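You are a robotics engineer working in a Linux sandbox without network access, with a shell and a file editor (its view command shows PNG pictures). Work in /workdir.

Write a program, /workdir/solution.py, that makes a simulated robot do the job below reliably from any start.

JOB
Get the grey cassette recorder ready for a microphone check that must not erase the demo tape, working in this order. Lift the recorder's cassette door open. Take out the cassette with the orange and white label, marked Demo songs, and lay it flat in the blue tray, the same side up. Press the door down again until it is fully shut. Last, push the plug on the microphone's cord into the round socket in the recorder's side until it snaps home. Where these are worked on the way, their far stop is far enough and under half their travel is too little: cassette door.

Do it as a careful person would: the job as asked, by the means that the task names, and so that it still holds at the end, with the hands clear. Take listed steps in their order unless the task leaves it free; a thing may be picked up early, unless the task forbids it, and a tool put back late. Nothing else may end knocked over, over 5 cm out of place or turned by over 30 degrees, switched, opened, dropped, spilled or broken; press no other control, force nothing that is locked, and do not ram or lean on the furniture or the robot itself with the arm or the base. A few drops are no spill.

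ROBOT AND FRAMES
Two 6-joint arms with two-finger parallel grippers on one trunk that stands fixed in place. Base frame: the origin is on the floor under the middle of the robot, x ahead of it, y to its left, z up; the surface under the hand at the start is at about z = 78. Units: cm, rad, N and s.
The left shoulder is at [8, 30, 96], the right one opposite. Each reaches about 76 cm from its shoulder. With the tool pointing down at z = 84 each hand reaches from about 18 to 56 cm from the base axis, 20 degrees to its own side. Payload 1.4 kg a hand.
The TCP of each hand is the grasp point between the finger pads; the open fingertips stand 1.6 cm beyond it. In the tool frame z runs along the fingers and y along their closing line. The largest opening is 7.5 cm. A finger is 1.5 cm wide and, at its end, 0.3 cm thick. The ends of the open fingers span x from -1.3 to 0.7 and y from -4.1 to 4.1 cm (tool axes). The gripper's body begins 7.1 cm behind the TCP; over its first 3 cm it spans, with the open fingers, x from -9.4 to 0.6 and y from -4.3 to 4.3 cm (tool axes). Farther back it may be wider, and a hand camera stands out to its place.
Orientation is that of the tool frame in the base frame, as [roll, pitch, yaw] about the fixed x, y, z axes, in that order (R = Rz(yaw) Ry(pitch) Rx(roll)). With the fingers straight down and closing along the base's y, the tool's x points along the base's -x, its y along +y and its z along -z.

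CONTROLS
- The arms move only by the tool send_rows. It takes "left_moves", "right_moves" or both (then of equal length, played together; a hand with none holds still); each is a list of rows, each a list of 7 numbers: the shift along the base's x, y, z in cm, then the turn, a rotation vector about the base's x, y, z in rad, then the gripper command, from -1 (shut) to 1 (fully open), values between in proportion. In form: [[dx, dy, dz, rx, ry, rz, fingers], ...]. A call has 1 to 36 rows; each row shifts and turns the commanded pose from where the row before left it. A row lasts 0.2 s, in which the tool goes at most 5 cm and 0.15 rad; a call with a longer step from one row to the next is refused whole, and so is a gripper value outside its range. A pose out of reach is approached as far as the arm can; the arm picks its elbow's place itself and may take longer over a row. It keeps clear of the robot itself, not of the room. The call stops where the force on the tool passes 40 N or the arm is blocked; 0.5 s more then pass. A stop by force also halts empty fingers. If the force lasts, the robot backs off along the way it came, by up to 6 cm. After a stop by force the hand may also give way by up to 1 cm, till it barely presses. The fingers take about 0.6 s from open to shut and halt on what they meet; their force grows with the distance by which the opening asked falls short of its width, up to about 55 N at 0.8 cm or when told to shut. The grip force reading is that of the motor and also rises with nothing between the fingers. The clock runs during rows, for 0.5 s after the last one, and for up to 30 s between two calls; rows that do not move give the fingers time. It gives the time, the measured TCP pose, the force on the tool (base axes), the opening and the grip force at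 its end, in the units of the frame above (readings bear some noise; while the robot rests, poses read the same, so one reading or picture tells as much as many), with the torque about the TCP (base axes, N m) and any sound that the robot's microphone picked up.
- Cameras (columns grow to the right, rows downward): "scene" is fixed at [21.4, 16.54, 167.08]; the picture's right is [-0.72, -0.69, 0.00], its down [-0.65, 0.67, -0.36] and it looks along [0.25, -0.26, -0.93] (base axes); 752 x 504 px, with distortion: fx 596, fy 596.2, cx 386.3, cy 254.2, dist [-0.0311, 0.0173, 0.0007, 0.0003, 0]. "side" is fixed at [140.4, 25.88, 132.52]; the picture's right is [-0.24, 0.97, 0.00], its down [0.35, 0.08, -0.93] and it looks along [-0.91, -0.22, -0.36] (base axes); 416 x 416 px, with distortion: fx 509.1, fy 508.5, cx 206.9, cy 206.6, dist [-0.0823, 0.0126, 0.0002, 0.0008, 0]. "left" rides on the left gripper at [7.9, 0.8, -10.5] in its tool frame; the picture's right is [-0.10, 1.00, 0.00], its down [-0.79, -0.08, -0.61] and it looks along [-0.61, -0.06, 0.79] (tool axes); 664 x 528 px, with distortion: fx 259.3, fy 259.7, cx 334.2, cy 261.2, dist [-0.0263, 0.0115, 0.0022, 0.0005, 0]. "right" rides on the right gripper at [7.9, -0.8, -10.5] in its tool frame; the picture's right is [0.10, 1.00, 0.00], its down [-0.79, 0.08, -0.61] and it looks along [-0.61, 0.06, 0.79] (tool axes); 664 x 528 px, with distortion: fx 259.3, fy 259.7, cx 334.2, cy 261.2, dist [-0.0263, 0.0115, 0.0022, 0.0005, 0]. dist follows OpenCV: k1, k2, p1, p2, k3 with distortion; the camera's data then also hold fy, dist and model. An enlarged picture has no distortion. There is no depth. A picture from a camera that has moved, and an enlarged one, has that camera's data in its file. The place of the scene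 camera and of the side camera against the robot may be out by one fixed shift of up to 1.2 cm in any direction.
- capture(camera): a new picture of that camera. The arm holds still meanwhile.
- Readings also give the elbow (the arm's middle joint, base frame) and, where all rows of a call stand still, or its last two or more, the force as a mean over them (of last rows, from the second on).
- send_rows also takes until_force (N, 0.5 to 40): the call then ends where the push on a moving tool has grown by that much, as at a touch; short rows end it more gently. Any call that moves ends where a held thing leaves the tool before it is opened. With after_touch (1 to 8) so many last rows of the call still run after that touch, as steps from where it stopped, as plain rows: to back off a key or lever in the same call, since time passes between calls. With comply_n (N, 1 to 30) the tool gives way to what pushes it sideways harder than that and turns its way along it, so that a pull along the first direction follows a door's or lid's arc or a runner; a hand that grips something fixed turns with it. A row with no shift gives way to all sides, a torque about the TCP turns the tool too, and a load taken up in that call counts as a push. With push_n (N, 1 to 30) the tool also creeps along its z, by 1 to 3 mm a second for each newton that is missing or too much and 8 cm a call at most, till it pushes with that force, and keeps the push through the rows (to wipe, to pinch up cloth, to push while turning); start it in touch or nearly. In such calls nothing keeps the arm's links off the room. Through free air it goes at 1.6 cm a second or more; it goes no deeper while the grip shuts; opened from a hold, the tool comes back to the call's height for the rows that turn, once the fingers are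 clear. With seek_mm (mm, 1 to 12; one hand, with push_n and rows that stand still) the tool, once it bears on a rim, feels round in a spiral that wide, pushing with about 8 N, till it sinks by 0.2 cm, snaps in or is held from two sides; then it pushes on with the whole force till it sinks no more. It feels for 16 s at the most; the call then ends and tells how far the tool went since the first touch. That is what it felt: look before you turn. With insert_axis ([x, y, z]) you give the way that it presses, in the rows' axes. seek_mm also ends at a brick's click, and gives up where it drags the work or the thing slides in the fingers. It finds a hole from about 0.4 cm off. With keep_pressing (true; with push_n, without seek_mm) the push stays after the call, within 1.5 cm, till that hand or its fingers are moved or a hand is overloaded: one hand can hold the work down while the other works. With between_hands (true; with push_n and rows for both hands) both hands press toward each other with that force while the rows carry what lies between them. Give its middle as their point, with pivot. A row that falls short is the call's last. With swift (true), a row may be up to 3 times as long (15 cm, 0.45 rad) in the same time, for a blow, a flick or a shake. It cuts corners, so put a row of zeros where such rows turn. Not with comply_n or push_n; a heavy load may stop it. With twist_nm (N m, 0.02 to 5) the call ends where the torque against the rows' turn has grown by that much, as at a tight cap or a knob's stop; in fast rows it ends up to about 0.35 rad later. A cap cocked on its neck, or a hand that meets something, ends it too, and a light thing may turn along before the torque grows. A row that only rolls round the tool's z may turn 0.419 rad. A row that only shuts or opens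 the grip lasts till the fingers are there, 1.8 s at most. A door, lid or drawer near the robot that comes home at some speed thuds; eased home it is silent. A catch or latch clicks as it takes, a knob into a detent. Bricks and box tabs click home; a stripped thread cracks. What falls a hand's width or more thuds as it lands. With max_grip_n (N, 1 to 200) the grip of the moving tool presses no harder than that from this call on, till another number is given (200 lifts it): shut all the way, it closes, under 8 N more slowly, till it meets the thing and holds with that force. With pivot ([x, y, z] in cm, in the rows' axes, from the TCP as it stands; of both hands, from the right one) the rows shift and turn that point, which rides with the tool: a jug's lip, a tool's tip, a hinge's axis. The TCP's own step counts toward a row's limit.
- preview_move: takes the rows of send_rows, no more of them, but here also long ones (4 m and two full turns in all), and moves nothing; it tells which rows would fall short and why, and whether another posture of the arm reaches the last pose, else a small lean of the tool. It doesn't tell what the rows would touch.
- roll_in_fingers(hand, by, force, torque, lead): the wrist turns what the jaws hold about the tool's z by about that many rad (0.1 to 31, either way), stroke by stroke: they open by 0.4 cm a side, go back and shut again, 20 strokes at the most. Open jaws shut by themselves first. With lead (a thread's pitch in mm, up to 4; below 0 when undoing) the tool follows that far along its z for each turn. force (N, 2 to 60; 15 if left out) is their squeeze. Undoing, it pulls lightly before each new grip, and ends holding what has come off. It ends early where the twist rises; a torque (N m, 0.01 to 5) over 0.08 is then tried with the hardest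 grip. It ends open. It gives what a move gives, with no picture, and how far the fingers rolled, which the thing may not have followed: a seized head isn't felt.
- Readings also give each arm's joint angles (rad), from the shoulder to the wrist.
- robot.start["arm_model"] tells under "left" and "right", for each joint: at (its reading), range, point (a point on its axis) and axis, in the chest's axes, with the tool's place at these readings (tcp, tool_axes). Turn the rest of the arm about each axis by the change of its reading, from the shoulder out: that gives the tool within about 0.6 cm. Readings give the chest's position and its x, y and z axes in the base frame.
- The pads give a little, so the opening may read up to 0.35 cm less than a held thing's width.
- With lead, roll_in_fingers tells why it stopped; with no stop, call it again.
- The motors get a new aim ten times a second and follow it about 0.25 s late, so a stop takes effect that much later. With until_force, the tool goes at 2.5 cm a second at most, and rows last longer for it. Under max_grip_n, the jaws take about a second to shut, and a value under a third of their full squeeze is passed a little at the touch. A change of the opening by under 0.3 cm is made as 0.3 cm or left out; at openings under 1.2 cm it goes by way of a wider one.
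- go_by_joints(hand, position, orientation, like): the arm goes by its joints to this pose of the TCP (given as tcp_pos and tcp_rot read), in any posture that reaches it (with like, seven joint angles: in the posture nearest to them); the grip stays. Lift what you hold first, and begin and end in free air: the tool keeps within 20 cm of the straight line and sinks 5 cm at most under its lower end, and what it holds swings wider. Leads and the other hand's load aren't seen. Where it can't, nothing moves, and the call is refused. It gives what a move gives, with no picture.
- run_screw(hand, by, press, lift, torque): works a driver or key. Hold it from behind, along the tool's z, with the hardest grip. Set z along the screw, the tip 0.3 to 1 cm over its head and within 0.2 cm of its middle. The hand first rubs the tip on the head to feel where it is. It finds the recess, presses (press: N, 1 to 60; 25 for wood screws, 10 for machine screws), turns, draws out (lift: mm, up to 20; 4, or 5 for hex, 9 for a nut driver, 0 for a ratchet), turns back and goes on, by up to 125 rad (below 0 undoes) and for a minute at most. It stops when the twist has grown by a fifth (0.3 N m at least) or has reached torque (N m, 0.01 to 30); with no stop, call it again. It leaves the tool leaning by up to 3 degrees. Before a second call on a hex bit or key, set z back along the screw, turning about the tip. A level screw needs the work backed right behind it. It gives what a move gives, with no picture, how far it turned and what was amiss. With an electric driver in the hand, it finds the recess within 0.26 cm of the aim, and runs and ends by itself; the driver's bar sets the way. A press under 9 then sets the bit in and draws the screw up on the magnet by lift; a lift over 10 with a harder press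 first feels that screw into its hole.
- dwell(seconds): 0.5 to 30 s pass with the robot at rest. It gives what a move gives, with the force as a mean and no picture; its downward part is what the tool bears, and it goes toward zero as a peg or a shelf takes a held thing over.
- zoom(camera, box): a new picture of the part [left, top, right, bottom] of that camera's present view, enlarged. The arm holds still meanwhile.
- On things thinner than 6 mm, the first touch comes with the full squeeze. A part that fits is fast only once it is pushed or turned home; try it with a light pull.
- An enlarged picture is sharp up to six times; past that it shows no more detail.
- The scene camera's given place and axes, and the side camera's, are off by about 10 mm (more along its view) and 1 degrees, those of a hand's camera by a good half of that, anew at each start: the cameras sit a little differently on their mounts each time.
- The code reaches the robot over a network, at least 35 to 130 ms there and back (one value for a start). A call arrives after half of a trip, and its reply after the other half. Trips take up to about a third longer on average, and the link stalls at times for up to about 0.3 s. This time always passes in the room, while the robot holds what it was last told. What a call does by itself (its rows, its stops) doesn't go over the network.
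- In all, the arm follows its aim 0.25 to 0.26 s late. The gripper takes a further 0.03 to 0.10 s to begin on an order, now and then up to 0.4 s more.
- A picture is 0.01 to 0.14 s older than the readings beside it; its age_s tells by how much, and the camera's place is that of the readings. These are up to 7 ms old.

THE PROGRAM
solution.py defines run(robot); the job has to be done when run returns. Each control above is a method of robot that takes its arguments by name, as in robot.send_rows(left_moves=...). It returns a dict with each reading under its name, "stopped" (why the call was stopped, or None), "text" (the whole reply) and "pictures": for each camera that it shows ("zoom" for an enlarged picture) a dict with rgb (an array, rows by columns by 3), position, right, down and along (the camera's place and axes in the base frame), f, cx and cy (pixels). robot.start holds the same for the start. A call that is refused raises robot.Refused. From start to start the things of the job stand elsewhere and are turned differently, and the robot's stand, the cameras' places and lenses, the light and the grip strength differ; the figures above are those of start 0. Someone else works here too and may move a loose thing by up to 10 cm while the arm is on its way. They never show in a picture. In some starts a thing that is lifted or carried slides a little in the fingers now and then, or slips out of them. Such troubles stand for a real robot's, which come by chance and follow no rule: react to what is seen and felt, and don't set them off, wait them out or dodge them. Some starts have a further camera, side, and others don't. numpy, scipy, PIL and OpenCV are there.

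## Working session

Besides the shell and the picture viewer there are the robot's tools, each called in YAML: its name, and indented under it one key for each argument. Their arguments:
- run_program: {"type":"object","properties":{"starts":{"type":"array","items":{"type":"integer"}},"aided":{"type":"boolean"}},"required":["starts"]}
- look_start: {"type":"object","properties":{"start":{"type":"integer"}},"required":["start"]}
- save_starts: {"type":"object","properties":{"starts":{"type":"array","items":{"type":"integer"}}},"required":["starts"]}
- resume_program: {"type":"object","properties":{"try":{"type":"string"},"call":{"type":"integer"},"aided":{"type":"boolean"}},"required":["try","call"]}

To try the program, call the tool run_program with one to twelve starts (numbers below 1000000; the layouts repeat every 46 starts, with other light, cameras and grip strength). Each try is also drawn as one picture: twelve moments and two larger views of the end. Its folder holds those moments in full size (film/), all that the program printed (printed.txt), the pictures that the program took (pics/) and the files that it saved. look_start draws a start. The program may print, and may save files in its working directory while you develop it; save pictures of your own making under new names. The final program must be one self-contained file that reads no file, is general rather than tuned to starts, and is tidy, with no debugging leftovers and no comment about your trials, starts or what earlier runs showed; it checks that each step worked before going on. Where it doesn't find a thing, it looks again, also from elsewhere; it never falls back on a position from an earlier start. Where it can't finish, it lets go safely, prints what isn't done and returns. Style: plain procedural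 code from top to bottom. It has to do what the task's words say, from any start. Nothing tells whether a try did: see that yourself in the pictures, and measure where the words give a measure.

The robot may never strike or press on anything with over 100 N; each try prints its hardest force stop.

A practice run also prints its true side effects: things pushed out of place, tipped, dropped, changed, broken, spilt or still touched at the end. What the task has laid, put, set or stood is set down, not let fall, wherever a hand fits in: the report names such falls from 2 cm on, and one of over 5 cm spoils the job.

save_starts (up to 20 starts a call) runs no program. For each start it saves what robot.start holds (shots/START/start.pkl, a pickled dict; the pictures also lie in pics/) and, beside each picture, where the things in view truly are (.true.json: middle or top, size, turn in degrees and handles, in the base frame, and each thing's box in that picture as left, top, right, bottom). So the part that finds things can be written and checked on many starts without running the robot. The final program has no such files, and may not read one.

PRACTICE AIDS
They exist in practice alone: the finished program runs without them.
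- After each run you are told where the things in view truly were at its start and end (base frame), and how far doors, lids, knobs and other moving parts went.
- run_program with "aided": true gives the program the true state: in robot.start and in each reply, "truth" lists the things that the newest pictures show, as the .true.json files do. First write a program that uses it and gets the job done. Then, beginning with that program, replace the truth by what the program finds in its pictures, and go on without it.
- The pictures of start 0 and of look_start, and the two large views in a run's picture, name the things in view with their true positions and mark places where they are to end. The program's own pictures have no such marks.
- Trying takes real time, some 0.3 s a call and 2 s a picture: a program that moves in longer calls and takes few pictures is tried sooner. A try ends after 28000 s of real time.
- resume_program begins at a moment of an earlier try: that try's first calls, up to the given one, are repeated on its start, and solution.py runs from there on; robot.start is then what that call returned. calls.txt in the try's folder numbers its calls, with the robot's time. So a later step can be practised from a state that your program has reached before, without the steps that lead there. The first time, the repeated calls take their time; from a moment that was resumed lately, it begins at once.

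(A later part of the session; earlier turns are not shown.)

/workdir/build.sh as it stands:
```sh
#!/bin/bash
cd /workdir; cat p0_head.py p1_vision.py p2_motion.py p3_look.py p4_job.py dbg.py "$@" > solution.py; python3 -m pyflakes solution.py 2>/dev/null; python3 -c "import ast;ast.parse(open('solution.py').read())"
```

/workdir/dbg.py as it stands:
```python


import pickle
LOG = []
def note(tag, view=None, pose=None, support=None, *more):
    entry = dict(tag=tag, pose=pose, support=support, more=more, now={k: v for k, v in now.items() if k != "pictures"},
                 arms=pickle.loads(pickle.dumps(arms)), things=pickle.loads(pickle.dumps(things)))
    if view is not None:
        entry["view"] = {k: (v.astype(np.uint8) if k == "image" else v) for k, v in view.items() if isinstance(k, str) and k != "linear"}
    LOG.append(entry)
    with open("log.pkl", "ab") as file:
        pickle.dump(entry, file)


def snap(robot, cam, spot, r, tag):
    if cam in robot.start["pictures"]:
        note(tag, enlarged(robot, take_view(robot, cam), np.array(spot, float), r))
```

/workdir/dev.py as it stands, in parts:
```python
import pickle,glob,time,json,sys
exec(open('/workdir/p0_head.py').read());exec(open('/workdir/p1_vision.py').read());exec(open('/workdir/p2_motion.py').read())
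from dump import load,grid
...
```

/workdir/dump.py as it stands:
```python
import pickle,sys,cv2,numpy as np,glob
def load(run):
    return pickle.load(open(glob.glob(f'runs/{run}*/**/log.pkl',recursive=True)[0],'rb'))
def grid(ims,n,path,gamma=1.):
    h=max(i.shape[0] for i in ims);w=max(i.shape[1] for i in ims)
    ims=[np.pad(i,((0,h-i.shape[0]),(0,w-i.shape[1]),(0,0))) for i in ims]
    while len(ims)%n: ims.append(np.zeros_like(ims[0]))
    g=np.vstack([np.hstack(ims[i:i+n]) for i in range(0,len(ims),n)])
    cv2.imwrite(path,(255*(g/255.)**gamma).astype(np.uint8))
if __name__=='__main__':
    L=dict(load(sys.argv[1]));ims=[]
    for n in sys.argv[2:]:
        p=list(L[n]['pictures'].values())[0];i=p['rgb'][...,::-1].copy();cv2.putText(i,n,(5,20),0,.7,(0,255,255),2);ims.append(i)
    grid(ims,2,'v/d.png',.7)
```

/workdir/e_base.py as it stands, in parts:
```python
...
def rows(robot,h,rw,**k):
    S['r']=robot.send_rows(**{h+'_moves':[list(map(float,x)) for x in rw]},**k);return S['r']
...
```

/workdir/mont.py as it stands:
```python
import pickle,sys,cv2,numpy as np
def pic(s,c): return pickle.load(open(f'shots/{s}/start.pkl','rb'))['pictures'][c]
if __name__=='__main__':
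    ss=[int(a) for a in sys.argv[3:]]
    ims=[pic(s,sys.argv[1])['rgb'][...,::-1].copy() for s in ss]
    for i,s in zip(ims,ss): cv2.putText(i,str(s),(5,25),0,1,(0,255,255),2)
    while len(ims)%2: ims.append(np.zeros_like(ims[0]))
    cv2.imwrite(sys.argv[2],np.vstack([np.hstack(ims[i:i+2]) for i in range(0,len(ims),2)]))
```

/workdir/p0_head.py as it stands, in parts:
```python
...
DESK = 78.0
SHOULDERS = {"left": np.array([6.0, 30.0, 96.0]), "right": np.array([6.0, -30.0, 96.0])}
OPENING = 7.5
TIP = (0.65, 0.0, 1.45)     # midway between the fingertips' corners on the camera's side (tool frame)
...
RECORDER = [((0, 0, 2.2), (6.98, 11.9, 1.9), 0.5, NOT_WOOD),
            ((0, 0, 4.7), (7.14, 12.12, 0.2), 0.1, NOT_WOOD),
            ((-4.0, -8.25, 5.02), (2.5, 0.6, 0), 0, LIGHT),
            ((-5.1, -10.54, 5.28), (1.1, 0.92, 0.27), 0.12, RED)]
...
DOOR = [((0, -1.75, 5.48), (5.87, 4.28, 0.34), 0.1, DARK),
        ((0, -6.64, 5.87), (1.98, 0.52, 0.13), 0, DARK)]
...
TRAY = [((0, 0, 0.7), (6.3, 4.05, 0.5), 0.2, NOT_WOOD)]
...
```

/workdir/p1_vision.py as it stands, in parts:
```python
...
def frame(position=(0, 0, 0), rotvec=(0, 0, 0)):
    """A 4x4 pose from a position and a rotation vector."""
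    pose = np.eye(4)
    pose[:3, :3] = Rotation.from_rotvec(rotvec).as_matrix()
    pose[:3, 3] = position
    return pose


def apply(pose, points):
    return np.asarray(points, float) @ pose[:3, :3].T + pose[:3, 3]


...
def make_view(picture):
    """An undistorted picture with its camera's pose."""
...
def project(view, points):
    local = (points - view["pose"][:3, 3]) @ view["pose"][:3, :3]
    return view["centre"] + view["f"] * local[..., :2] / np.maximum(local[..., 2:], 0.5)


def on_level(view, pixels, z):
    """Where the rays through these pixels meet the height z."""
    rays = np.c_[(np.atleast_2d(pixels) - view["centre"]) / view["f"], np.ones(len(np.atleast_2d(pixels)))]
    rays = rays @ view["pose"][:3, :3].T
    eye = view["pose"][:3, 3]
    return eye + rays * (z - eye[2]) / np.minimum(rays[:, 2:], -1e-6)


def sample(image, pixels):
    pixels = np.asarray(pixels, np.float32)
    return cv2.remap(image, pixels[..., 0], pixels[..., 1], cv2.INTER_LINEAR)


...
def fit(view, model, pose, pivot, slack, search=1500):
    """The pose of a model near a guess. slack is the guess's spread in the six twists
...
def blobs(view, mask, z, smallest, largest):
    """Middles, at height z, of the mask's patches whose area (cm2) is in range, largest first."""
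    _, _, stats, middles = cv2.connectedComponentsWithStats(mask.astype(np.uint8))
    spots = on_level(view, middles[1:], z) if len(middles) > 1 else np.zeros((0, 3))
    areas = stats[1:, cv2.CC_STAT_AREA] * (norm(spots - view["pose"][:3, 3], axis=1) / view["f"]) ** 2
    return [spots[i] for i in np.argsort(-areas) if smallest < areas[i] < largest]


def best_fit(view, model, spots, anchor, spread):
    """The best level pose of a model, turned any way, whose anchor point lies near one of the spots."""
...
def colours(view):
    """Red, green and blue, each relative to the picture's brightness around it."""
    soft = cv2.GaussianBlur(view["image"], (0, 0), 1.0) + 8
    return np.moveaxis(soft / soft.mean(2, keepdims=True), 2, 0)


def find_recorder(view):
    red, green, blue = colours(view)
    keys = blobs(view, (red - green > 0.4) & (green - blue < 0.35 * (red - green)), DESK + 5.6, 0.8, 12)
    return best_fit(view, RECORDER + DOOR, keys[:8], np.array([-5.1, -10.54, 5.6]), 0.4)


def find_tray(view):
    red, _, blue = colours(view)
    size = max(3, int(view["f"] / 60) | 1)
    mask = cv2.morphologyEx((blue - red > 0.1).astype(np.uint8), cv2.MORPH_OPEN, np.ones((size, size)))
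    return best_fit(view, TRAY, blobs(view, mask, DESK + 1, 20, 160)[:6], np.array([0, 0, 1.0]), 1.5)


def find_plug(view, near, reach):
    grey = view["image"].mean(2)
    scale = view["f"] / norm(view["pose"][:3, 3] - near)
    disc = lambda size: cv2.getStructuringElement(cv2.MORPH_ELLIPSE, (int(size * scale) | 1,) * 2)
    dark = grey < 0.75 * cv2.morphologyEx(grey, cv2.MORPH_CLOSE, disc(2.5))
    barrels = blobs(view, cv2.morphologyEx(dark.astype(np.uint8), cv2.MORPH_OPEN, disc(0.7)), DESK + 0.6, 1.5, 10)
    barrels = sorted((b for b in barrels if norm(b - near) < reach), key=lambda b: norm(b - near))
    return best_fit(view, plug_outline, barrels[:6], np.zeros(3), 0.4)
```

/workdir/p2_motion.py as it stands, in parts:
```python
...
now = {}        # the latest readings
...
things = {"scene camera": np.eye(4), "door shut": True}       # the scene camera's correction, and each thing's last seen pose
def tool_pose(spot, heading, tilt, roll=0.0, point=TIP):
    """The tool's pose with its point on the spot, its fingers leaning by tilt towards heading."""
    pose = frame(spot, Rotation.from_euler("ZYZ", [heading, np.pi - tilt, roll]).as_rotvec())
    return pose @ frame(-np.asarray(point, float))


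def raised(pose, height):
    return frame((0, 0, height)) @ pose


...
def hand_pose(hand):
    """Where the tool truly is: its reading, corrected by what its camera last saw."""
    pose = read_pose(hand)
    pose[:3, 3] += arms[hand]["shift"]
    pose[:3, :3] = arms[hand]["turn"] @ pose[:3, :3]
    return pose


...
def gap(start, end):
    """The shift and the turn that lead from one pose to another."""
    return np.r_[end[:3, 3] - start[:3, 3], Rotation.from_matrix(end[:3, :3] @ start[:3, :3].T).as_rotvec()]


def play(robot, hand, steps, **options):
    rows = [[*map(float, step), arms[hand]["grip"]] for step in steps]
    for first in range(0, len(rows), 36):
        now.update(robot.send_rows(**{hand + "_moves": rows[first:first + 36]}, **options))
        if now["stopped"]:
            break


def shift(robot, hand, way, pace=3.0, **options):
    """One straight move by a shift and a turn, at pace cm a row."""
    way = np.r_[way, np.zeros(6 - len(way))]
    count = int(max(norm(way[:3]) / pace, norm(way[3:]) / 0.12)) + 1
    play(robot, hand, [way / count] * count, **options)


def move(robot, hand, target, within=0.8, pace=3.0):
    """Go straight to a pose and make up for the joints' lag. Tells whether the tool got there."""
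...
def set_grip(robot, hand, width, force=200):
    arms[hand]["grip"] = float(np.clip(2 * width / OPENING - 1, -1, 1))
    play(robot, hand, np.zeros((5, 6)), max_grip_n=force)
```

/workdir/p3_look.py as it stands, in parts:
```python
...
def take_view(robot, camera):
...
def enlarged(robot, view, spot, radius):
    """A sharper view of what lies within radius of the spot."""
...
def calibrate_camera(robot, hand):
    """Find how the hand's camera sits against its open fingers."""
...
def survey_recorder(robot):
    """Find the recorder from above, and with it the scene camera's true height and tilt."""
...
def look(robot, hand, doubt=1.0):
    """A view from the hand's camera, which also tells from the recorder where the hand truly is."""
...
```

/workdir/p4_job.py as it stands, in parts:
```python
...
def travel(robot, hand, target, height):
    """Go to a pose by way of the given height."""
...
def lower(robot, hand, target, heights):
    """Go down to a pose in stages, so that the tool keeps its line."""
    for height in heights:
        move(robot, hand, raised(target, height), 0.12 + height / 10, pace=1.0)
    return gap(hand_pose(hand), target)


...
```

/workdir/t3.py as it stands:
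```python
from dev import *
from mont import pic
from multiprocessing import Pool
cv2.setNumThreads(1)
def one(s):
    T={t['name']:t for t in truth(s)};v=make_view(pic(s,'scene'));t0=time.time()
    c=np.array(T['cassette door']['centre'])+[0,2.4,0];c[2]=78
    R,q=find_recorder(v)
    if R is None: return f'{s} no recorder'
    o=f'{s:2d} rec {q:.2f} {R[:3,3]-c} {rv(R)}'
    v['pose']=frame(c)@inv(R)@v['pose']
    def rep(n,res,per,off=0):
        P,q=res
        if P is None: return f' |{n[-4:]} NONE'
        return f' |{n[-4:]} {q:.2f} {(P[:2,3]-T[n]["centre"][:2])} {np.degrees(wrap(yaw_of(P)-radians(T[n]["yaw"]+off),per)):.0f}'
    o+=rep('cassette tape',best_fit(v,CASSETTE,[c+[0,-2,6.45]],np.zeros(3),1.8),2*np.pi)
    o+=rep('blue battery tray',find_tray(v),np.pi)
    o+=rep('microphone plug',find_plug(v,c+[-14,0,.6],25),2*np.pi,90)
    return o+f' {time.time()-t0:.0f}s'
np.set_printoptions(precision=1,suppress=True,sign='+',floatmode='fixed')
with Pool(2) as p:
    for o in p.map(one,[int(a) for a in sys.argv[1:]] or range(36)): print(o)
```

View /workdir/v/d.png

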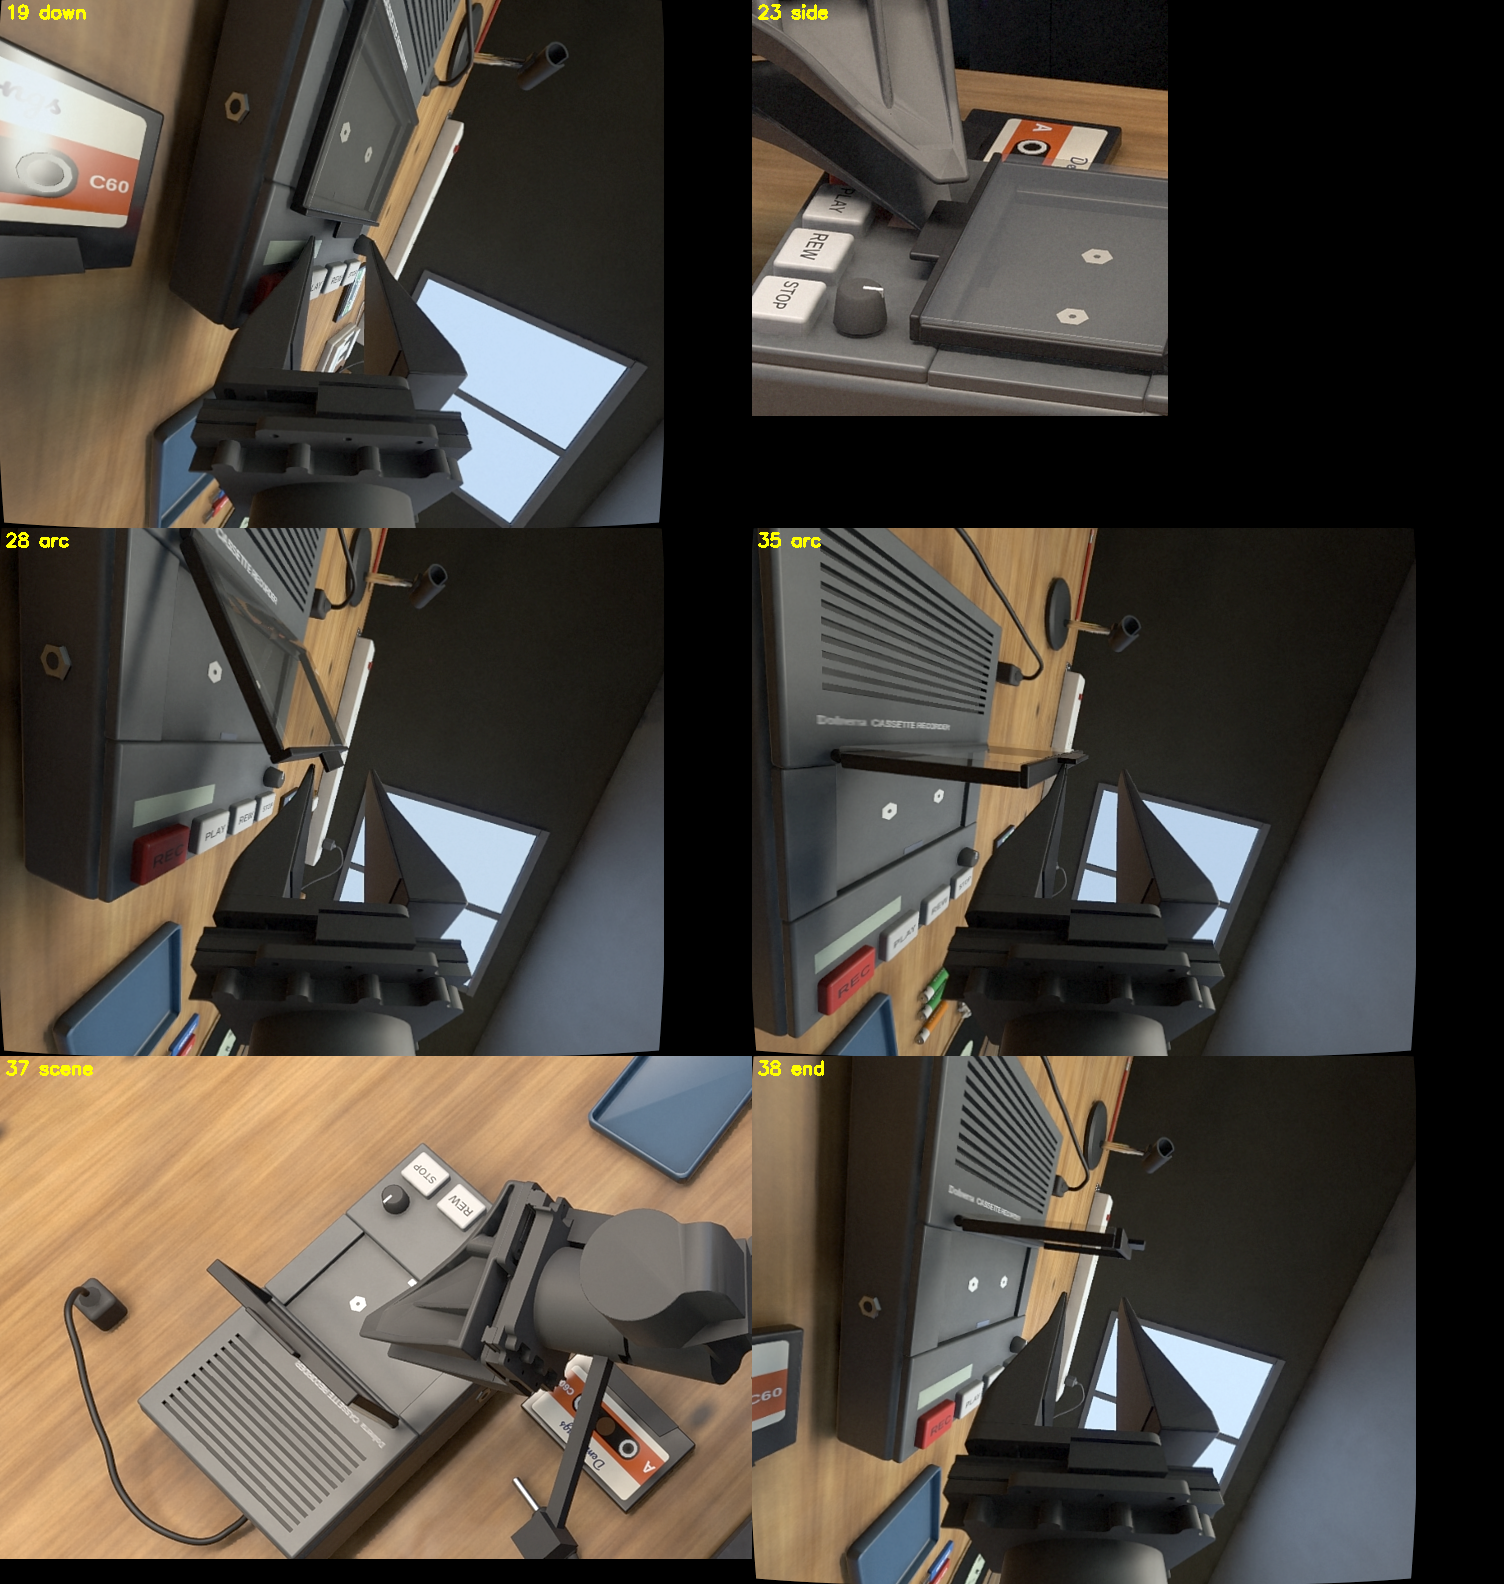

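```bash
cd /workdir
python3 - <<'EOF'
s=open('/workdir/p1_vision.py').read()
i=s.index('def find_recorder')
s=s[:i]+'''def find_recorder(view):
    red, green, blue = colours(view)
    keys = blobs(view, (red - green > 0.4) & (green - blue < 0.35 * (red - green)), DESK + 5.6, 0.8, 12)
    return best_fit(view, RECORDER + DOOR, keys[:8], np.array([-5.1, -10.54, 5.6]), 0.4)


def find_tray(view):
    red, _, blue = colours(view)
    size = max(3, int(view["f"] / 60) | 1)
    spots = []
    for blueness in (0.15, 0.0):
        mask = cv2.morphologyEx((blue - red > blueness).astype(np.uint8), cv2.MORPH_OPEN, np.ones((size, size)))
        spots += blobs(view, mask, DESK + 1, 20, 160)[:4]
    return best_fit(view, TRAY, spots, np.array([0, 0, 1.0]), 1.5)


def find_plug(view):
    grey = view["image"].mean(2)
    red, _, blue = colours(view)
    scale = view["f"] / max(1.1 * (view["pose"][2, 3] - DESK), 20)
    disc = lambda size: cv2.getStructuringElement(cv2.MORPH_ELLIPSE, (int(size * scale) | 1,) * 2)
    dark = grey < 0.7 * cv2.morphologyEx(grey, cv2.MORPH_CLOSE, disc(2.5))
    on_wood = cv2.morphologyEx(red - blue, cv2.MORPH_CLOSE, disc(2.5)) > 0.2
    barrels = cv2.morphologyEx((dark & on_wood).astype(np.uint8), cv2.MORPH_OPEN, disc(0.7))
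    best = None, 0.0
    for spot in blobs(view, barrels, DESK + 0.6, 1.5, 10)[:10]:
        pose, _ = best_fit(view, plug_outline, [spot], np.zeros(3), 0.4)
        if pose is not None:
            line = np.linspace((2.2, 0, 0), (3.8, 0, 0), 9)
            pin, cord, barrel = (sample(grey, project(view, apply(pose, k * line))[None]).mean() for k in (1, -1, 0.2))
            pose = pose @ frame(rotvec=(0, 0, np.pi * (cord > pin)))
            if max(pin, cord) > 1.3 * barrel:
                found = fit(view, plug_outline, pose, pose, (0.4, 0.2, 0, 0, 0, 0.08), search=200)
                best = max(best, found, key=lambda result: result[1])
    return best
'''
open('/workdir/p1_vision.py','w').write(s)
EOF
sed -i "s/find_plug(v,c+\[-14,0,.6\],25)/find_plug(v)/; /cassette tape/d" t3.py; OMP_NUM_THREADS=1 python3 t3.py
```

```text
 0 rec 0.64 [+2.1 +0.1 +1.5] [-0.3 -0.3 +1.0] |tray 0.60 [+0.0 +0.1] 0 |plug 0.67 [+0.1 +0.1] 2 7s
 1 rec 0.62 [+0.4 +0.3 +0.8] [+0.0 -0.1 +0.3] |tray 0.66 [+0.1 +0.2] -0 |plug 0.50 [+42.4 -20.0] -59 7s
 2 rec 0.50 [-0.2 +1.6 +0.4] [-0.0 -0.3 -0.7] |tray 0.57 [-0.2 -0.2] -0 |plug 0.67 [-0.7 +0.2] -3 6s
 3 rec 0.55 [+0.9 -0.3 +1.7] [-0.2 -0.2 +0.5] |tray 0.61 [-0.2 -0.1] 0 |plug 0.53 [+26.0 +40.0] -69 9s
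 4 rec 0.62 [+1.6 +1.0 +0.2] [+0.1 -0.2 +0.2] |tray 0.81 [-0.1 +0.1] 0 |plug 0.51 [ -0.0 -21.3] 102 7s
 5 rec 0.54 [+0.6 -0.2 +1.4] [-0.4 -0.1 +0.5] |tray 0.48 [-0.4 -0.2] -0 |plug 0.68 [-0.7 +0.4] -1 6s
 6 rec 0.53 [-0.6 +0.0 +0.8] [+0.2 -0.1 +1.0] |tray 0.75 [-0.3 -0.3] -0 |plug 0.47 [+29.2 +54.1] -162 9s
 7 rec 0.71 [+1.0 +1.7 +0.7] [+0.1 -0.4 +0.6] |tray 0.57 [+0.1 +0.3] -0 |plug 0.70 [+0.2 +0.1] -0 6s
 8 rec 0.56 [+2.8 +1.4 +1.6] [+1.0 -0.3 +0.6] |tray 0.76 [-0.2 -0.3] -0 |plug 0.70 [-0.3 -0.2] -4 6s
 9 rec 0.65 [-0.0 -1.0 +1.7] [+0.2 -0.0 +0.0] |tray 0.82 [-0.1 -0.1] 0 |plug 0.71 [-0.0 -0.0] 0 7s
10 rec 0.65 [+0.7 +0.4 +1.0] [+0.0 -0.2 +0.8] |tray 0.68 [-0.0 +0.3] 0 |plug 0.67 [+0.0 +0.0] -3 9s
11 rec 0.66 [-1.0 -0.1 +0.1] [-0.1 -0.1 -0.6] |tray 0.61 [-0.1 +0.1] 0 |plug 0.52 [+44.9 +20.4] -54 7s
12 rec 0.66 [+1.4 +1.0 -0.2] [+0.1 -0.3 -0.4] |tray 0.68 [-0.1 +0.3] 0 |plug 0.66 [+0.2 +0.1] -2 7s
13 rec 0.69 [-0.2 -0.3 +1.2] [+0.2 -0.2 +0.2] |tray 0.82 [-0.0 +0.2] 0 |plug 0.68 [+0.1 -0.0] -3 6s
14 rec 0.66 [+0.8 -1.7 +0.7] [-0.4 -0.3 -0.5] |tray 0.80 [+0.0 +0.1] -0 |plug 0.68 [+0.2 +0.1] 2 6s
15 rec 0.66 [-1.7 +0.5 +0.3] [+0.2 -0.1 +0.5] |tray 0.83 [-0.0 +0.1] 0 |plug 0.47 [+17.1 +46.9] 99 10s
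16 rec 0.66 [+0.5 +0.8 +0.2] [-0.1 -0.3 -0.7] |tray 0.77 [-0.0 +0.3] -0 |plug 0.66 [+0.2 +0.1] 3 7s
17 rec 0.67 [-1.3 +1.2 -0.2] [-0.0 +0.3 -0.3] |tray 0.74 [+0.1 +0.3] 0 |plug 0.67 [+0.1 +0.1] -2 9s
18 rec 0.64 [+0.3 +2.1 +1.0] [+0.7 -0.3 -0.3] |tray 0.67 [-0.1 +0.0] -0 |plug 0.68 [-0.1 -0.0] -3 6s
19 rec 0.63 [+0.5 -0.1 +0.9] [+0.5 -0.3 +0.2] |tray 0.81 [-0.2 +0.0] -0 |plug 0.67 [-0.0 -0.1] -5 4s
20 rec 0.71 [-1.3 +2.0 +1.7] [+0.3 +0.1 -0.5] |tray 0.79 [+0.0 +0.2] -0 |plug 0.71 [+0.1 +0.0] -3 4s
21 rec 0.62 [+0.5 -0.7 +2.0] [+0.5 -0.2 -1.1] |tray 0.77 [-0.2 -0.1] 0 |plug 0.71 [-0.2 -0.0] -3 8s
22 rec 0.69 [-1.2 +0.4 -0.2] [+0.0 -0.2 -0.0] |tray 0.71 [+0.1 +0.4] 0 |plug 0.47 [+42.0 -18.2] 90 6s
23 rec 0.59 [-0.4 -3.6 +1.5] [-0.1 -0.1 +0.4] |tray 0.64 [-0.2 -0.2] 0 |plug 0.46 [ -8.5 +18.3] 98 9s
24 rec 0.61 [+2.5 -0.0 +0.8] [+0.3 -0.2 +0.2] |tray 0.64 [-0.1 +0.0] -1 |plug 0.50 [ -0.6 +24.9] -107 8s
25 rec 0.62 [+0.3 +0.4 +0.2] [-0.1 -0.2 +0.3] |tray 0.71 [-0.1 +0.2] -0 |plug 0.66 [+0.1 +0.1] -1 9s
26 rec 0.68 [-0.4 +1.4 +0.7] [+0.5 -0.0 -0.2] |tray 0.73 [-0.1 +0.0] -0 |plug 0.51 [+20.5  +0.9] -170 6s
27 rec 0.64 [+0.6 -0.2 +2.4] [+0.0 -0.2 -0.5] |tray 0.73 [-0.0 +0.0] -0 |plug 0.54 [ +7.6 +37.5] -86 5s
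28 rec 0.61 [+1.5 +0.0 +1.5] [+0.5 -0.3 +1.8] |tray 0.69 [-0.0 -0.2] -0 |plug 0.70 [+45.5 +20.6] 129 9s
29 rec 0.64 [+0.9 +0.3 -0.3] [+0.0 -0.3 +0.2] |tray 0.82 [-0.0 +0.2] 0 |plug 0.46 [ +4.7 +20.2] -164 5s
30 rec 0.68 [-0.6 -1.0 +0.7] [-0.0 +0.0 -0.9] |tray 0.83 [-0.1 -0.1] -1 |plug 0.39 [ +4.9 +32.4] -81 8s
31 rec 0.39 [+0.1 +0.5 +0.8] [-0.3 -0.1 +0.1] |tray 0.64 [+0.1 -0.3] -1 |plug 0.57 [-1.3 +0.7] 179 10s
32 rec 0.61 [+1.2 -0.1 +1.1] [+0.3 -0.2 -0.2] |tray 0.61 [-0.2 -0.1] 0 |plug 0.46 [+11.7 -46.4] 8 6s
33 rec 0.69 [-1.4 -0.4 +0.1] [-0.2 +0.3 -0.9] |tray 0.75 [+0.1 +0.1] -0 |plug 0.67 [+0.1 +0.0] -2 9s
34 rec 0.67 [+1.6 +0.4 +1.2] [+0.2 -0.3 -0.3] |tray 0.82 [+0.1 +0.2] 0 |plug 0.68 [+0.1 +0.0] -2 6s
35 rec 0.48 [+2.4 +0.8 +0.1] [-0.2 -0.2 -0.8] |tray 0.53 [-0.4 -0.2] 0 |plug 0.70 [-0.8 +0.2] -3 7s
```

```bash
cd /workdir && cat > t6.py <<'EOF'
from dev import *
from mont import pic
ims=[]
for s in range(36):
    T={t['name']:t for t in truth(s)};v=make_view(pic(s,'scene'));c=np.array(T['microphone plug']['centre'])
    xs,ys=np.meshgrid(np.arange(8,-7,-.08),np.arange(6,-6,-.08),indexing='ij')
    px=project(v,c+np.stack([xs,ys,0*xs],-1))
    o=sample(v['image'],px)[...,::-1].astype(np.uint8).copy();cv2.putText(o,str(s),(3,15),0,.6,(0,255,255),2);ims.append(o)
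grid(ims,9,'v/d.png')
EOF
python3 t6.py
```

```text
(no output)
```

View /workdir/v/d.png

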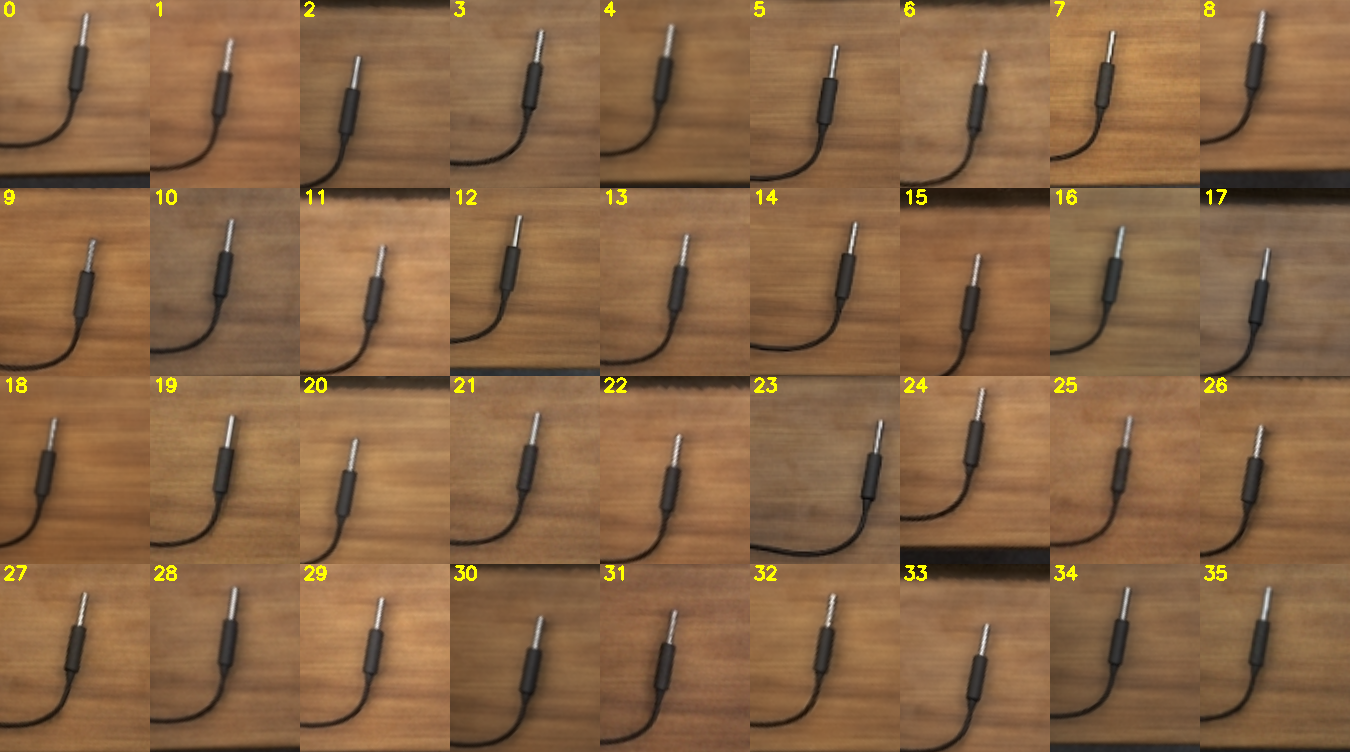

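```bash
cd /workdir && python3 - <<'EOF'
s=open('/workdir/p1_vision.py').read()
i=s.index('def find_plug')
s=s[:i]+'''def find_plug(view):
    """The plug is a dark barrel with wood on both sides and a bright grey pin at one end."""
    grey = view["image"].mean(2)
    red, _, blue = colours(view)
    scale = view["f"] / max(1.1 * (view["pose"][2, 3] - DESK), 20)
    disc = lambda size: cv2.getStructuringElement(cv2.MORPH_ELLIPSE, (int(size * scale) | 1,) * 2)
    dark = grey < 0.75 * cv2.morphologyEx(grey, cv2.MORPH_CLOSE, disc(2.5))
    barrels = cv2.morphologyEx(dark.astype(np.uint8), cv2.MORPH_OPEN, disc(0.7))
    turns = np.array([frame(rotvec=(0, 0, yaw)) @ frame((x, y, 0)) for yaw in np.arange(0, 6.28, 0.06)
                      for x in (0, 0.5) for y in (-0.2, 0, 0.2)])
    lines = [((-1.3, 0), (1.3, 0)), ((2.4, 0), (3.7, 0)), ((-1.5, 1.3), (3.5, 1.1)), ((-1.5, -1.3), (3.5, -1.1))]
    points = np.c_[np.vstack([np.linspace(*line, 8) for line in lines]), np.zeros(32)]
    points = points @ np.swapaxes(turns[:, :3, :3], 1, 2) + turns[:, None, :3, 3]
    layers, guesses = np.dstack([np.log(grey + 10), red - blue]), []
    for spot in blobs(view, barrels, DESK + 0.6, 1.2, 12):
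        values = sample(layers, project(view, spot + points)).reshape(-1, 4, 8, 2).mean(2)
        light, warmth = values[..., 0], values[..., 1]
        rating = np.minimum(light[:, 1:].min(1) - light[:, 0], 2 * (warmth[:, 2:].min(1) - warmth[:, :2].max(1)))
        guesses.append((rating.max(), frame(spot) @ turns[rating.argmax()]))
    guesses = sorted((guess for guess in guesses if guess[0] > 0.1), key=lambda guess: -guess[0])[:3]
    fits = [fit(view, plug_outline, pose, pose, (0.4, 0.2, 0, 0, 0, 0.08), search=200) for _, pose in guesses]
    return max(fits, key=lambda result: result[1], default=(None, 0.0))
'''
open('/workdir/p1_vision.py','w').write(s)
EOF
sed -i "/blue battery tray/d" t3.py; OMP_NUM_THREADS=1 python3 t3.py | sed 's/rec .*|//' | paste - - -
```

```text
 0 plug 0.68 [+0.0 +0.1] 3 3s	 1 plug 0.27 [ +9.3 +19.0] -7 3s	 2 plug 0.65 [-0.8 +0.2] -2 2s
 3 plug 0.44 [+24.6  -1.1] -73 4s	 4 plug 0.47 [ -6.4 -46.1] -155 2s	 5 plug 0.67 [-0.8 +0.4] -1 2s
 6 plug 0.42 [+30.3 +54.2] 26 5s	 7 plug 0.70 [+0.2 +0.1] 1 2s	 8 plug 0.68 [-0.3 -0.2] -3 2s
 9 plug 0.70 [-0.1 -0.0] 1 2s	10 plug 0.67 [+0.0 +0.1] -3 3s	11 plug 0.42 [+62.1 -42.1] -130 2s
12 plug 0.63 [-0.0 +0.2] -2 2s	13 plug 0.67 [+0.1 -0.0] -2 2s	14 plug 0.67 [+0.1 +0.1] 2 2s
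15 plug 0.71 [-0.0 -0.0] -3 4s	16 plug 0.63 [+0.0 +0.2] 2 2s	17 plug 0.65 [+0.2 +0.0] -2 4s
18 plug 0.66 [-0.2 -0.0] -2 2s	19 plug 0.60 [-0.1 -0.1] -2 1s	20 plug 0.69 [+0.0 +0.0] -1 2s
21 plug 0.70 [-0.2 -0.1] -2 4s	22 plug 0.50 [+53.3 -21.8] -63 2s	23 plug 0.68 [-0.2 +0.0] -2 6s
24 plug 0.73 [-0.1 -0.1] -2 4s	25 plug 0.68 [+0.1 +0.1] -3 5s	26 plug 0.67 [-0.4 +0.1] -3 2s
27 plug 0.67 [-0.0 +0.0] -2 2s	28 plug 0.70 [-0.2 -0.1] -3 5s	29 plug 0.71 [+0.0 -0.0] -2 1s
30 plug 0.71 [-0.1 +0.0] -3 4s	31 plug 0.63 [-0.3 +0.6] 2 7s	32 plug 0.39 [ +6.1 -30.8] 91 2s
33 plug 0.66 [+0.1 +0.0] -2 5s	34 plug 0.67 [+0.0 +0.0] -3 2s	35 plug 0.67 [-0.9 +0.2] -2 2s
```

```bash
cd /workdir && python3 - <<'EOF'
s=open('/workdir/p1_vision.py').read()
a=s.index('    dark = grey < 0.75');b=s.index('    turns = np.array')
s=s[:a]+'''    dark = np.log((cv2.morphologyEx(grey, cv2.MORPH_CLOSE, disc(2.5)) + 10) / (cv2.dilate(grey, disc(0.5)) + 10))
    dark = cv2.GaussianBlur(dark.clip(0), (0, 0), 0.8 * scale)
    peaks = (dark == cv2.dilate(dark, disc(1.0))) & (dark > 0.1) & (view["free"] > 0)
    spots = on_level(view, np.argwhere(peaks)[:, ::-1], DESK + 0.6)
'''+s[b:]
s=s.replace('for spot in blobs(view, barrels, DESK + 0.6, 1.2, 12):','for spot in spots[norm(spots - WORK_AREA, axis=1) < 40]:').replace("for x in (0, 0.5) for y","for x in (-0.4, 0.1, 0.6) for y")
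s=s.replace('''    rays = np.c_[(np.atleast_2d(pixels) - view["centre"]) / view["f"], np.ones(len(np.atleast_2d(pixels)))]
    rays = rays @ view["pose"][:3, :3].T''','''    rays = np.c_[(pixels - view["centre"]) / view["f"], np.ones(len(pixels))] @ view["pose"][:3, :3].T''')
s=s.replace("spots = on_level(view, middles[1:], z) if len(middles) > 1 else np.zeros((0, 3))","spots = on_level(view, middles[1:], z)")
open('/workdir/p1_vision.py','w').write(s)
s=open('/workdir/p0_head.py').read()
s=s.replace('''OPENING =''','''WORK_AREA = np.array([50.0, 0.0, DESK])     # the middle of what the two arms reach
OPENING =''')
open('/workdir/p0_head.py','w').write(s)
EOF
OMP_NUM_THREADS=1 python3 t3.py | sed 's/rec .*|//' | paste - - -
```

```text
 0 plug 0.65 [-0.0 +0.1] 1 3s	 1 plug 0.66 [-0.0 -0.0] -3 3s	 2 plug 0.65 [-0.8 +0.2] -2 2s
 3 plug 0.70 [-0.2 +0.0] -3 4s	 4 plug 0.69 [+0.0 -0.1] -4 2s	 5 plug 0.66 [-0.6 +0.4] -2 2s
 6 plug 0.73 [-0.4 -0.0] -4 5s	 7 plug 0.68 [+0.2 +0.1] -1 2s	 8 plug 0.65 [-0.3 -0.2] -2 2s
 9 plug 0.71 [-0.1 -0.0] 1 2s	10 plug 0.66 [-0.1 +0.1] -3 4s	11 plug 0.71 [+0.1 -0.1] -2 2s
12 plug 0.63 [-0.0 +0.1] -2 2s	13 plug 0.67 [+0.1 -0.0] -2 2s	14 plug 0.65 [+0.3 +0.1] 2 2s
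15 plug 0.71 [-0.0 -0.0] -3 4s	16 plug 0.64 [+0.3 +0.1] 2 2s	17 plug 0.63 [-0.0 +0.1] -2 4s
18 plug 0.67 [-0.1 -0.0] -2 2s	19 plug 0.60 [+0.0 -0.1] -2 1s	20 plug 0.70 [+0.0 +0.0] -2 2s
21 plug 0.69 [-0.3 -0.1] -2 4s	22 plug 0.70 [+0.3 -0.0] -2 2s	23 plug 0.68 [-0.2 +0.0] -2 5s
24 plug 0.73 [-0.1 -0.1] -2 4s	25 plug 0.67 [+0.0 +0.1] -3 4s	26 plug 0.72 [-0.1 +0.0] -4 2s
27 plug 0.67 [-0.0 +0.0] -2 2s	28 plug 0.70 [-0.2 -0.1] -3 5s	29 plug 0.70 [+0.0 -0.1] -2 1s
30 plug 0.68 [-0.1 -0.0] -3 3s	31 plug 0.63 [-0.3 +0.6] 2 6s	32 plug 0.71 [-0.1 -0.1] -2 2s
33 plug 0.65 [+0.0 +0.0] -2 5s	34 plug 0.67 [+0.1 +0.0] -3 2s	35 plug 0.68 [-0.8 +0.2] -2 2s
```

```bash
cd /workdir && python3 - <<'EOF'
s=open('/workdir/p2_motion.py').read()
s=s.replace('''        now.update(robot.send_rows(**{hand + "_moves": rows[first:first + 36]}, **options))
''','''        reply = robot.send_rows(**{hand + "_moves": rows[first:first + 36]}, **options)
        now.clear()
        now.update(reply)
        heard(reply)
''')
open('/workdir/p2_motion.py','w').write(s)
EOF
cat >> dbg.py <<'EOF'


def heard(reply):
    extra = [l for l in reply["text"].split("\n") if not l.startswith(("left", "right", "chest", "t:")) and l.strip()]
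    if extra:
        note("TEXT", None, None, None, " / ".join(extra)[:300], [k for k in reply if not k.startswith(("left", "right", "chest")) and k not in ("t", "text", "pictures", "stopped")])
EOF
cat > e5.py <<'EOF'

def run(robot):
    now.update(robot.start);h='left'
    calibrate_camera(robot,h)
    survey_recorder(robot)
    rec=things['recorder']
    v=take_view(robot,'scene');P,q=find_plug(v);note('plug',v,P,q)
    things['plug']=P
    hold=lambda P: P@tool_pose((-.9,0,-.48),0,radians(28))
    set_grip(robot,h,4)
    travel(robot,h,raised(hold(P),5),DESK+11)
    for height,doubt in((2,1),(1,.4)):
        v=look(robot,h,doubt);v=enlarged(robot,v,apply(P,(1,0,0)),5)
        P,q=fit(v,plug_outline,P,P,doubt*np.array([.6,.6,0,0,0,.08]));note('plug',v,P,q)
        move(robot,h,raised(hold(P),height),.3)
    note('down',None,None,None,lower(robot,h,hold(P),(.4,0)))
    set_grip(robot,h,0)
    held=inv(hand_pose(h))@P;note('held',None,held)
    sock=rec@frame((-7.7,-3,2.4))
    def at(d): return sock@frame((-4.3+d,0,0))@inv(held)
    held=inv(hold(np.eye(4)))
    move(robot,h,raised(hand_pose(h),2))
    move(robot,h,at(-2.0),.3)
    v=look(robot,h,.4);v=enlarged(robot,v,sock[:3,3],3);note('plug',v,hand_pose(h)@held)
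    move(robot,h,at(-.5),.08,1)
    v=look(robot,h,.2);v=enlarged(robot,v,sock[:3,3],3);note('plug',v,hand_pose(h)@held,None,gap(hand_pose(h),at(-.5)))
    move(robot,h,at(-.4),.06,1)
    v=take_view(robot,h);v=enlarged(robot,v,sock[:3,3],3);note('plug',v,hand_pose(h)@held,None,gap(hand_pose(h),at(-.4)))
    for i in range(16):
        shift(robot,h,rec[:3,0]*.3);note('push',None,None,None,gap(at(0),hand_pose(h)))
        if i in(4,9,15): v=take_view(robot,h);note('plug',enlarged(robot,v,sock[:3,3],3),hand_pose(h)@held)
    set_grip(robot,h,3)
    move(robot,h,raised(hand_pose(h),6))
    v=look(robot,h);note('end',enlarged(robot,v,sock[:3,3],6))
EOF
./build.sh e5.py
```

```text
(no output)
```

run_program:
  starts: [13]

```text
start 13: the program ran to its end; ended at 65 s after 85 calls; force stops 3, the hardest at 44 N; side effects: none; picture: runs/008_start13/film.png
truly, at the start (base frame, cm): cassette door middle [54.0, 7.6, 83.8], turned to -0.0 degrees (shut 0.0, open 100.0); cassette tape middle [54.0, 8.0, 84.5], turned 0.0 degrees; blue battery tray middle [51.8, -19.7, 78.7], turned -33.0 degrees; microphone plug middle [37.2, 10.1, 78.6], turned -100.0 degrees; recorder microphone socket middle [46.5, 7.0, 80.4], turned -90.0 degrees; microphone cord middle [35.6, 29.4, 79.0]; recorder mains cord middle [60.9, 24.1, 81.5]; usb stick middle [60.6, -32.5, 78.4], turned 90.0 degrees; usb stick middle [60.6, -36.0, 78.4], turned 90.0 degrees; cassette recorder middle [54.0, 10.0, 80.5], turned 0.0 degrees; rechargeable battery middle [64.0, -27.0, 78.7], turned -180.0 degrees; tempo weight middle [60.4, 46.7, 92.2], slid to 4.0 (shut 0.0, open 8.5); metronome catch middle [58.4, 48.4, 81.5], slid to 1.59 (shut 0.0, open 1.6); rechargeable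 battery middle [64.0, -23.0, 78.7], turned -180.0 degrees; microphone middle [48.6, 52.8, 79.9], turned 145.0 degrees; rechargeable battery middle [64.0, -20.0, 78.7], turned -180.0 degrees
truly, at the end (base frame, cm): cassette door middle [54.1, 7.5, 83.8], turned to -0.0 degrees (shut 0.0, open 100.0); cassette tape middle [54.2, 8.0, 84.5], turned 0.0 degrees; blue battery tray middle [51.8, -19.7, 78.7], turned -33.0 degrees; microphone plug middle [43.5, 7.6, 78.6], turned -81.0 degrees; recorder microphone socket middle [46.6, 6.9, 80.4], turned -90.0 degrees; recorder record button middle [49.0, -0.7, 83.2], slid to -0.0 (shut 0.0, open 0.3); cassette recorder middle [54.1, 10.0, 80.5], turned 0.0 degrees; recorder play button middle [52.4, -0.6, 83.2], slid to -0.0 (shut 0.0, open 0.3); recorder rewind button middle [55.8, -0.6, 83.2], slid to -0.0 (shut 0.0, open 0.3); recorder volume knob middle [59.3, 2.0, 83.7], turned to 135.0 degrees (shut 0.0, open 270.0); recorder stop button middle [59.2, -0.6, 83.2], slid to -0.0 (shut 0.0, open 0.3); microphone cord middle [40.8, 25.2, 78.4]; recorder mains cord middle [60.9, 24.1, 81.5]; usb stick middle [60.6, -32.5, 78.4], turned 90.0 degrees; usb stick middle [60.6, -36.0, 78.4], turned 90.0 degrees; rechargeable battery middle [64.0, -27.0, 78.7], turned -180.0 degrees
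truly, parts that move: cassette door turns from 0 (shut) to 100 (open) degrees: -0 at the start, -0 to -0 on the way, -0 at the end; tempo weight slides from 0 (shut) to 85 (open) mm: 40 at the start, 40 to 40 on the way, 40 at the end; metronome catch slides from 0 (shut) to 16 (open) mm: 15.9 at the start, 15.9 to 15.9 on the way, 15.9 at the end; recorder record button slides from 0 (shut) to 3 (open) mm: -0 at the start, -0 to -0 on the way, -0 at the end; recorder play button slides from 0 (shut) to 3 (open) mm: -0 at the start, -0 to -0 on the way, -0 at the end; recorder rewind button slides from 0 (shut) to 3 (open) mm: -0 at the start, -0 to -0 on the way, -0 at the end; recorder volume knob turns from 0 (shut) to 270 (open) degrees: 135 at the start, 135 to 135 on the way, 135 at the end; recorder stop button slides from 0 (shut) to 3 (open) mm: -0 at the start, -0 to -0 on the way, -0 at the end
```

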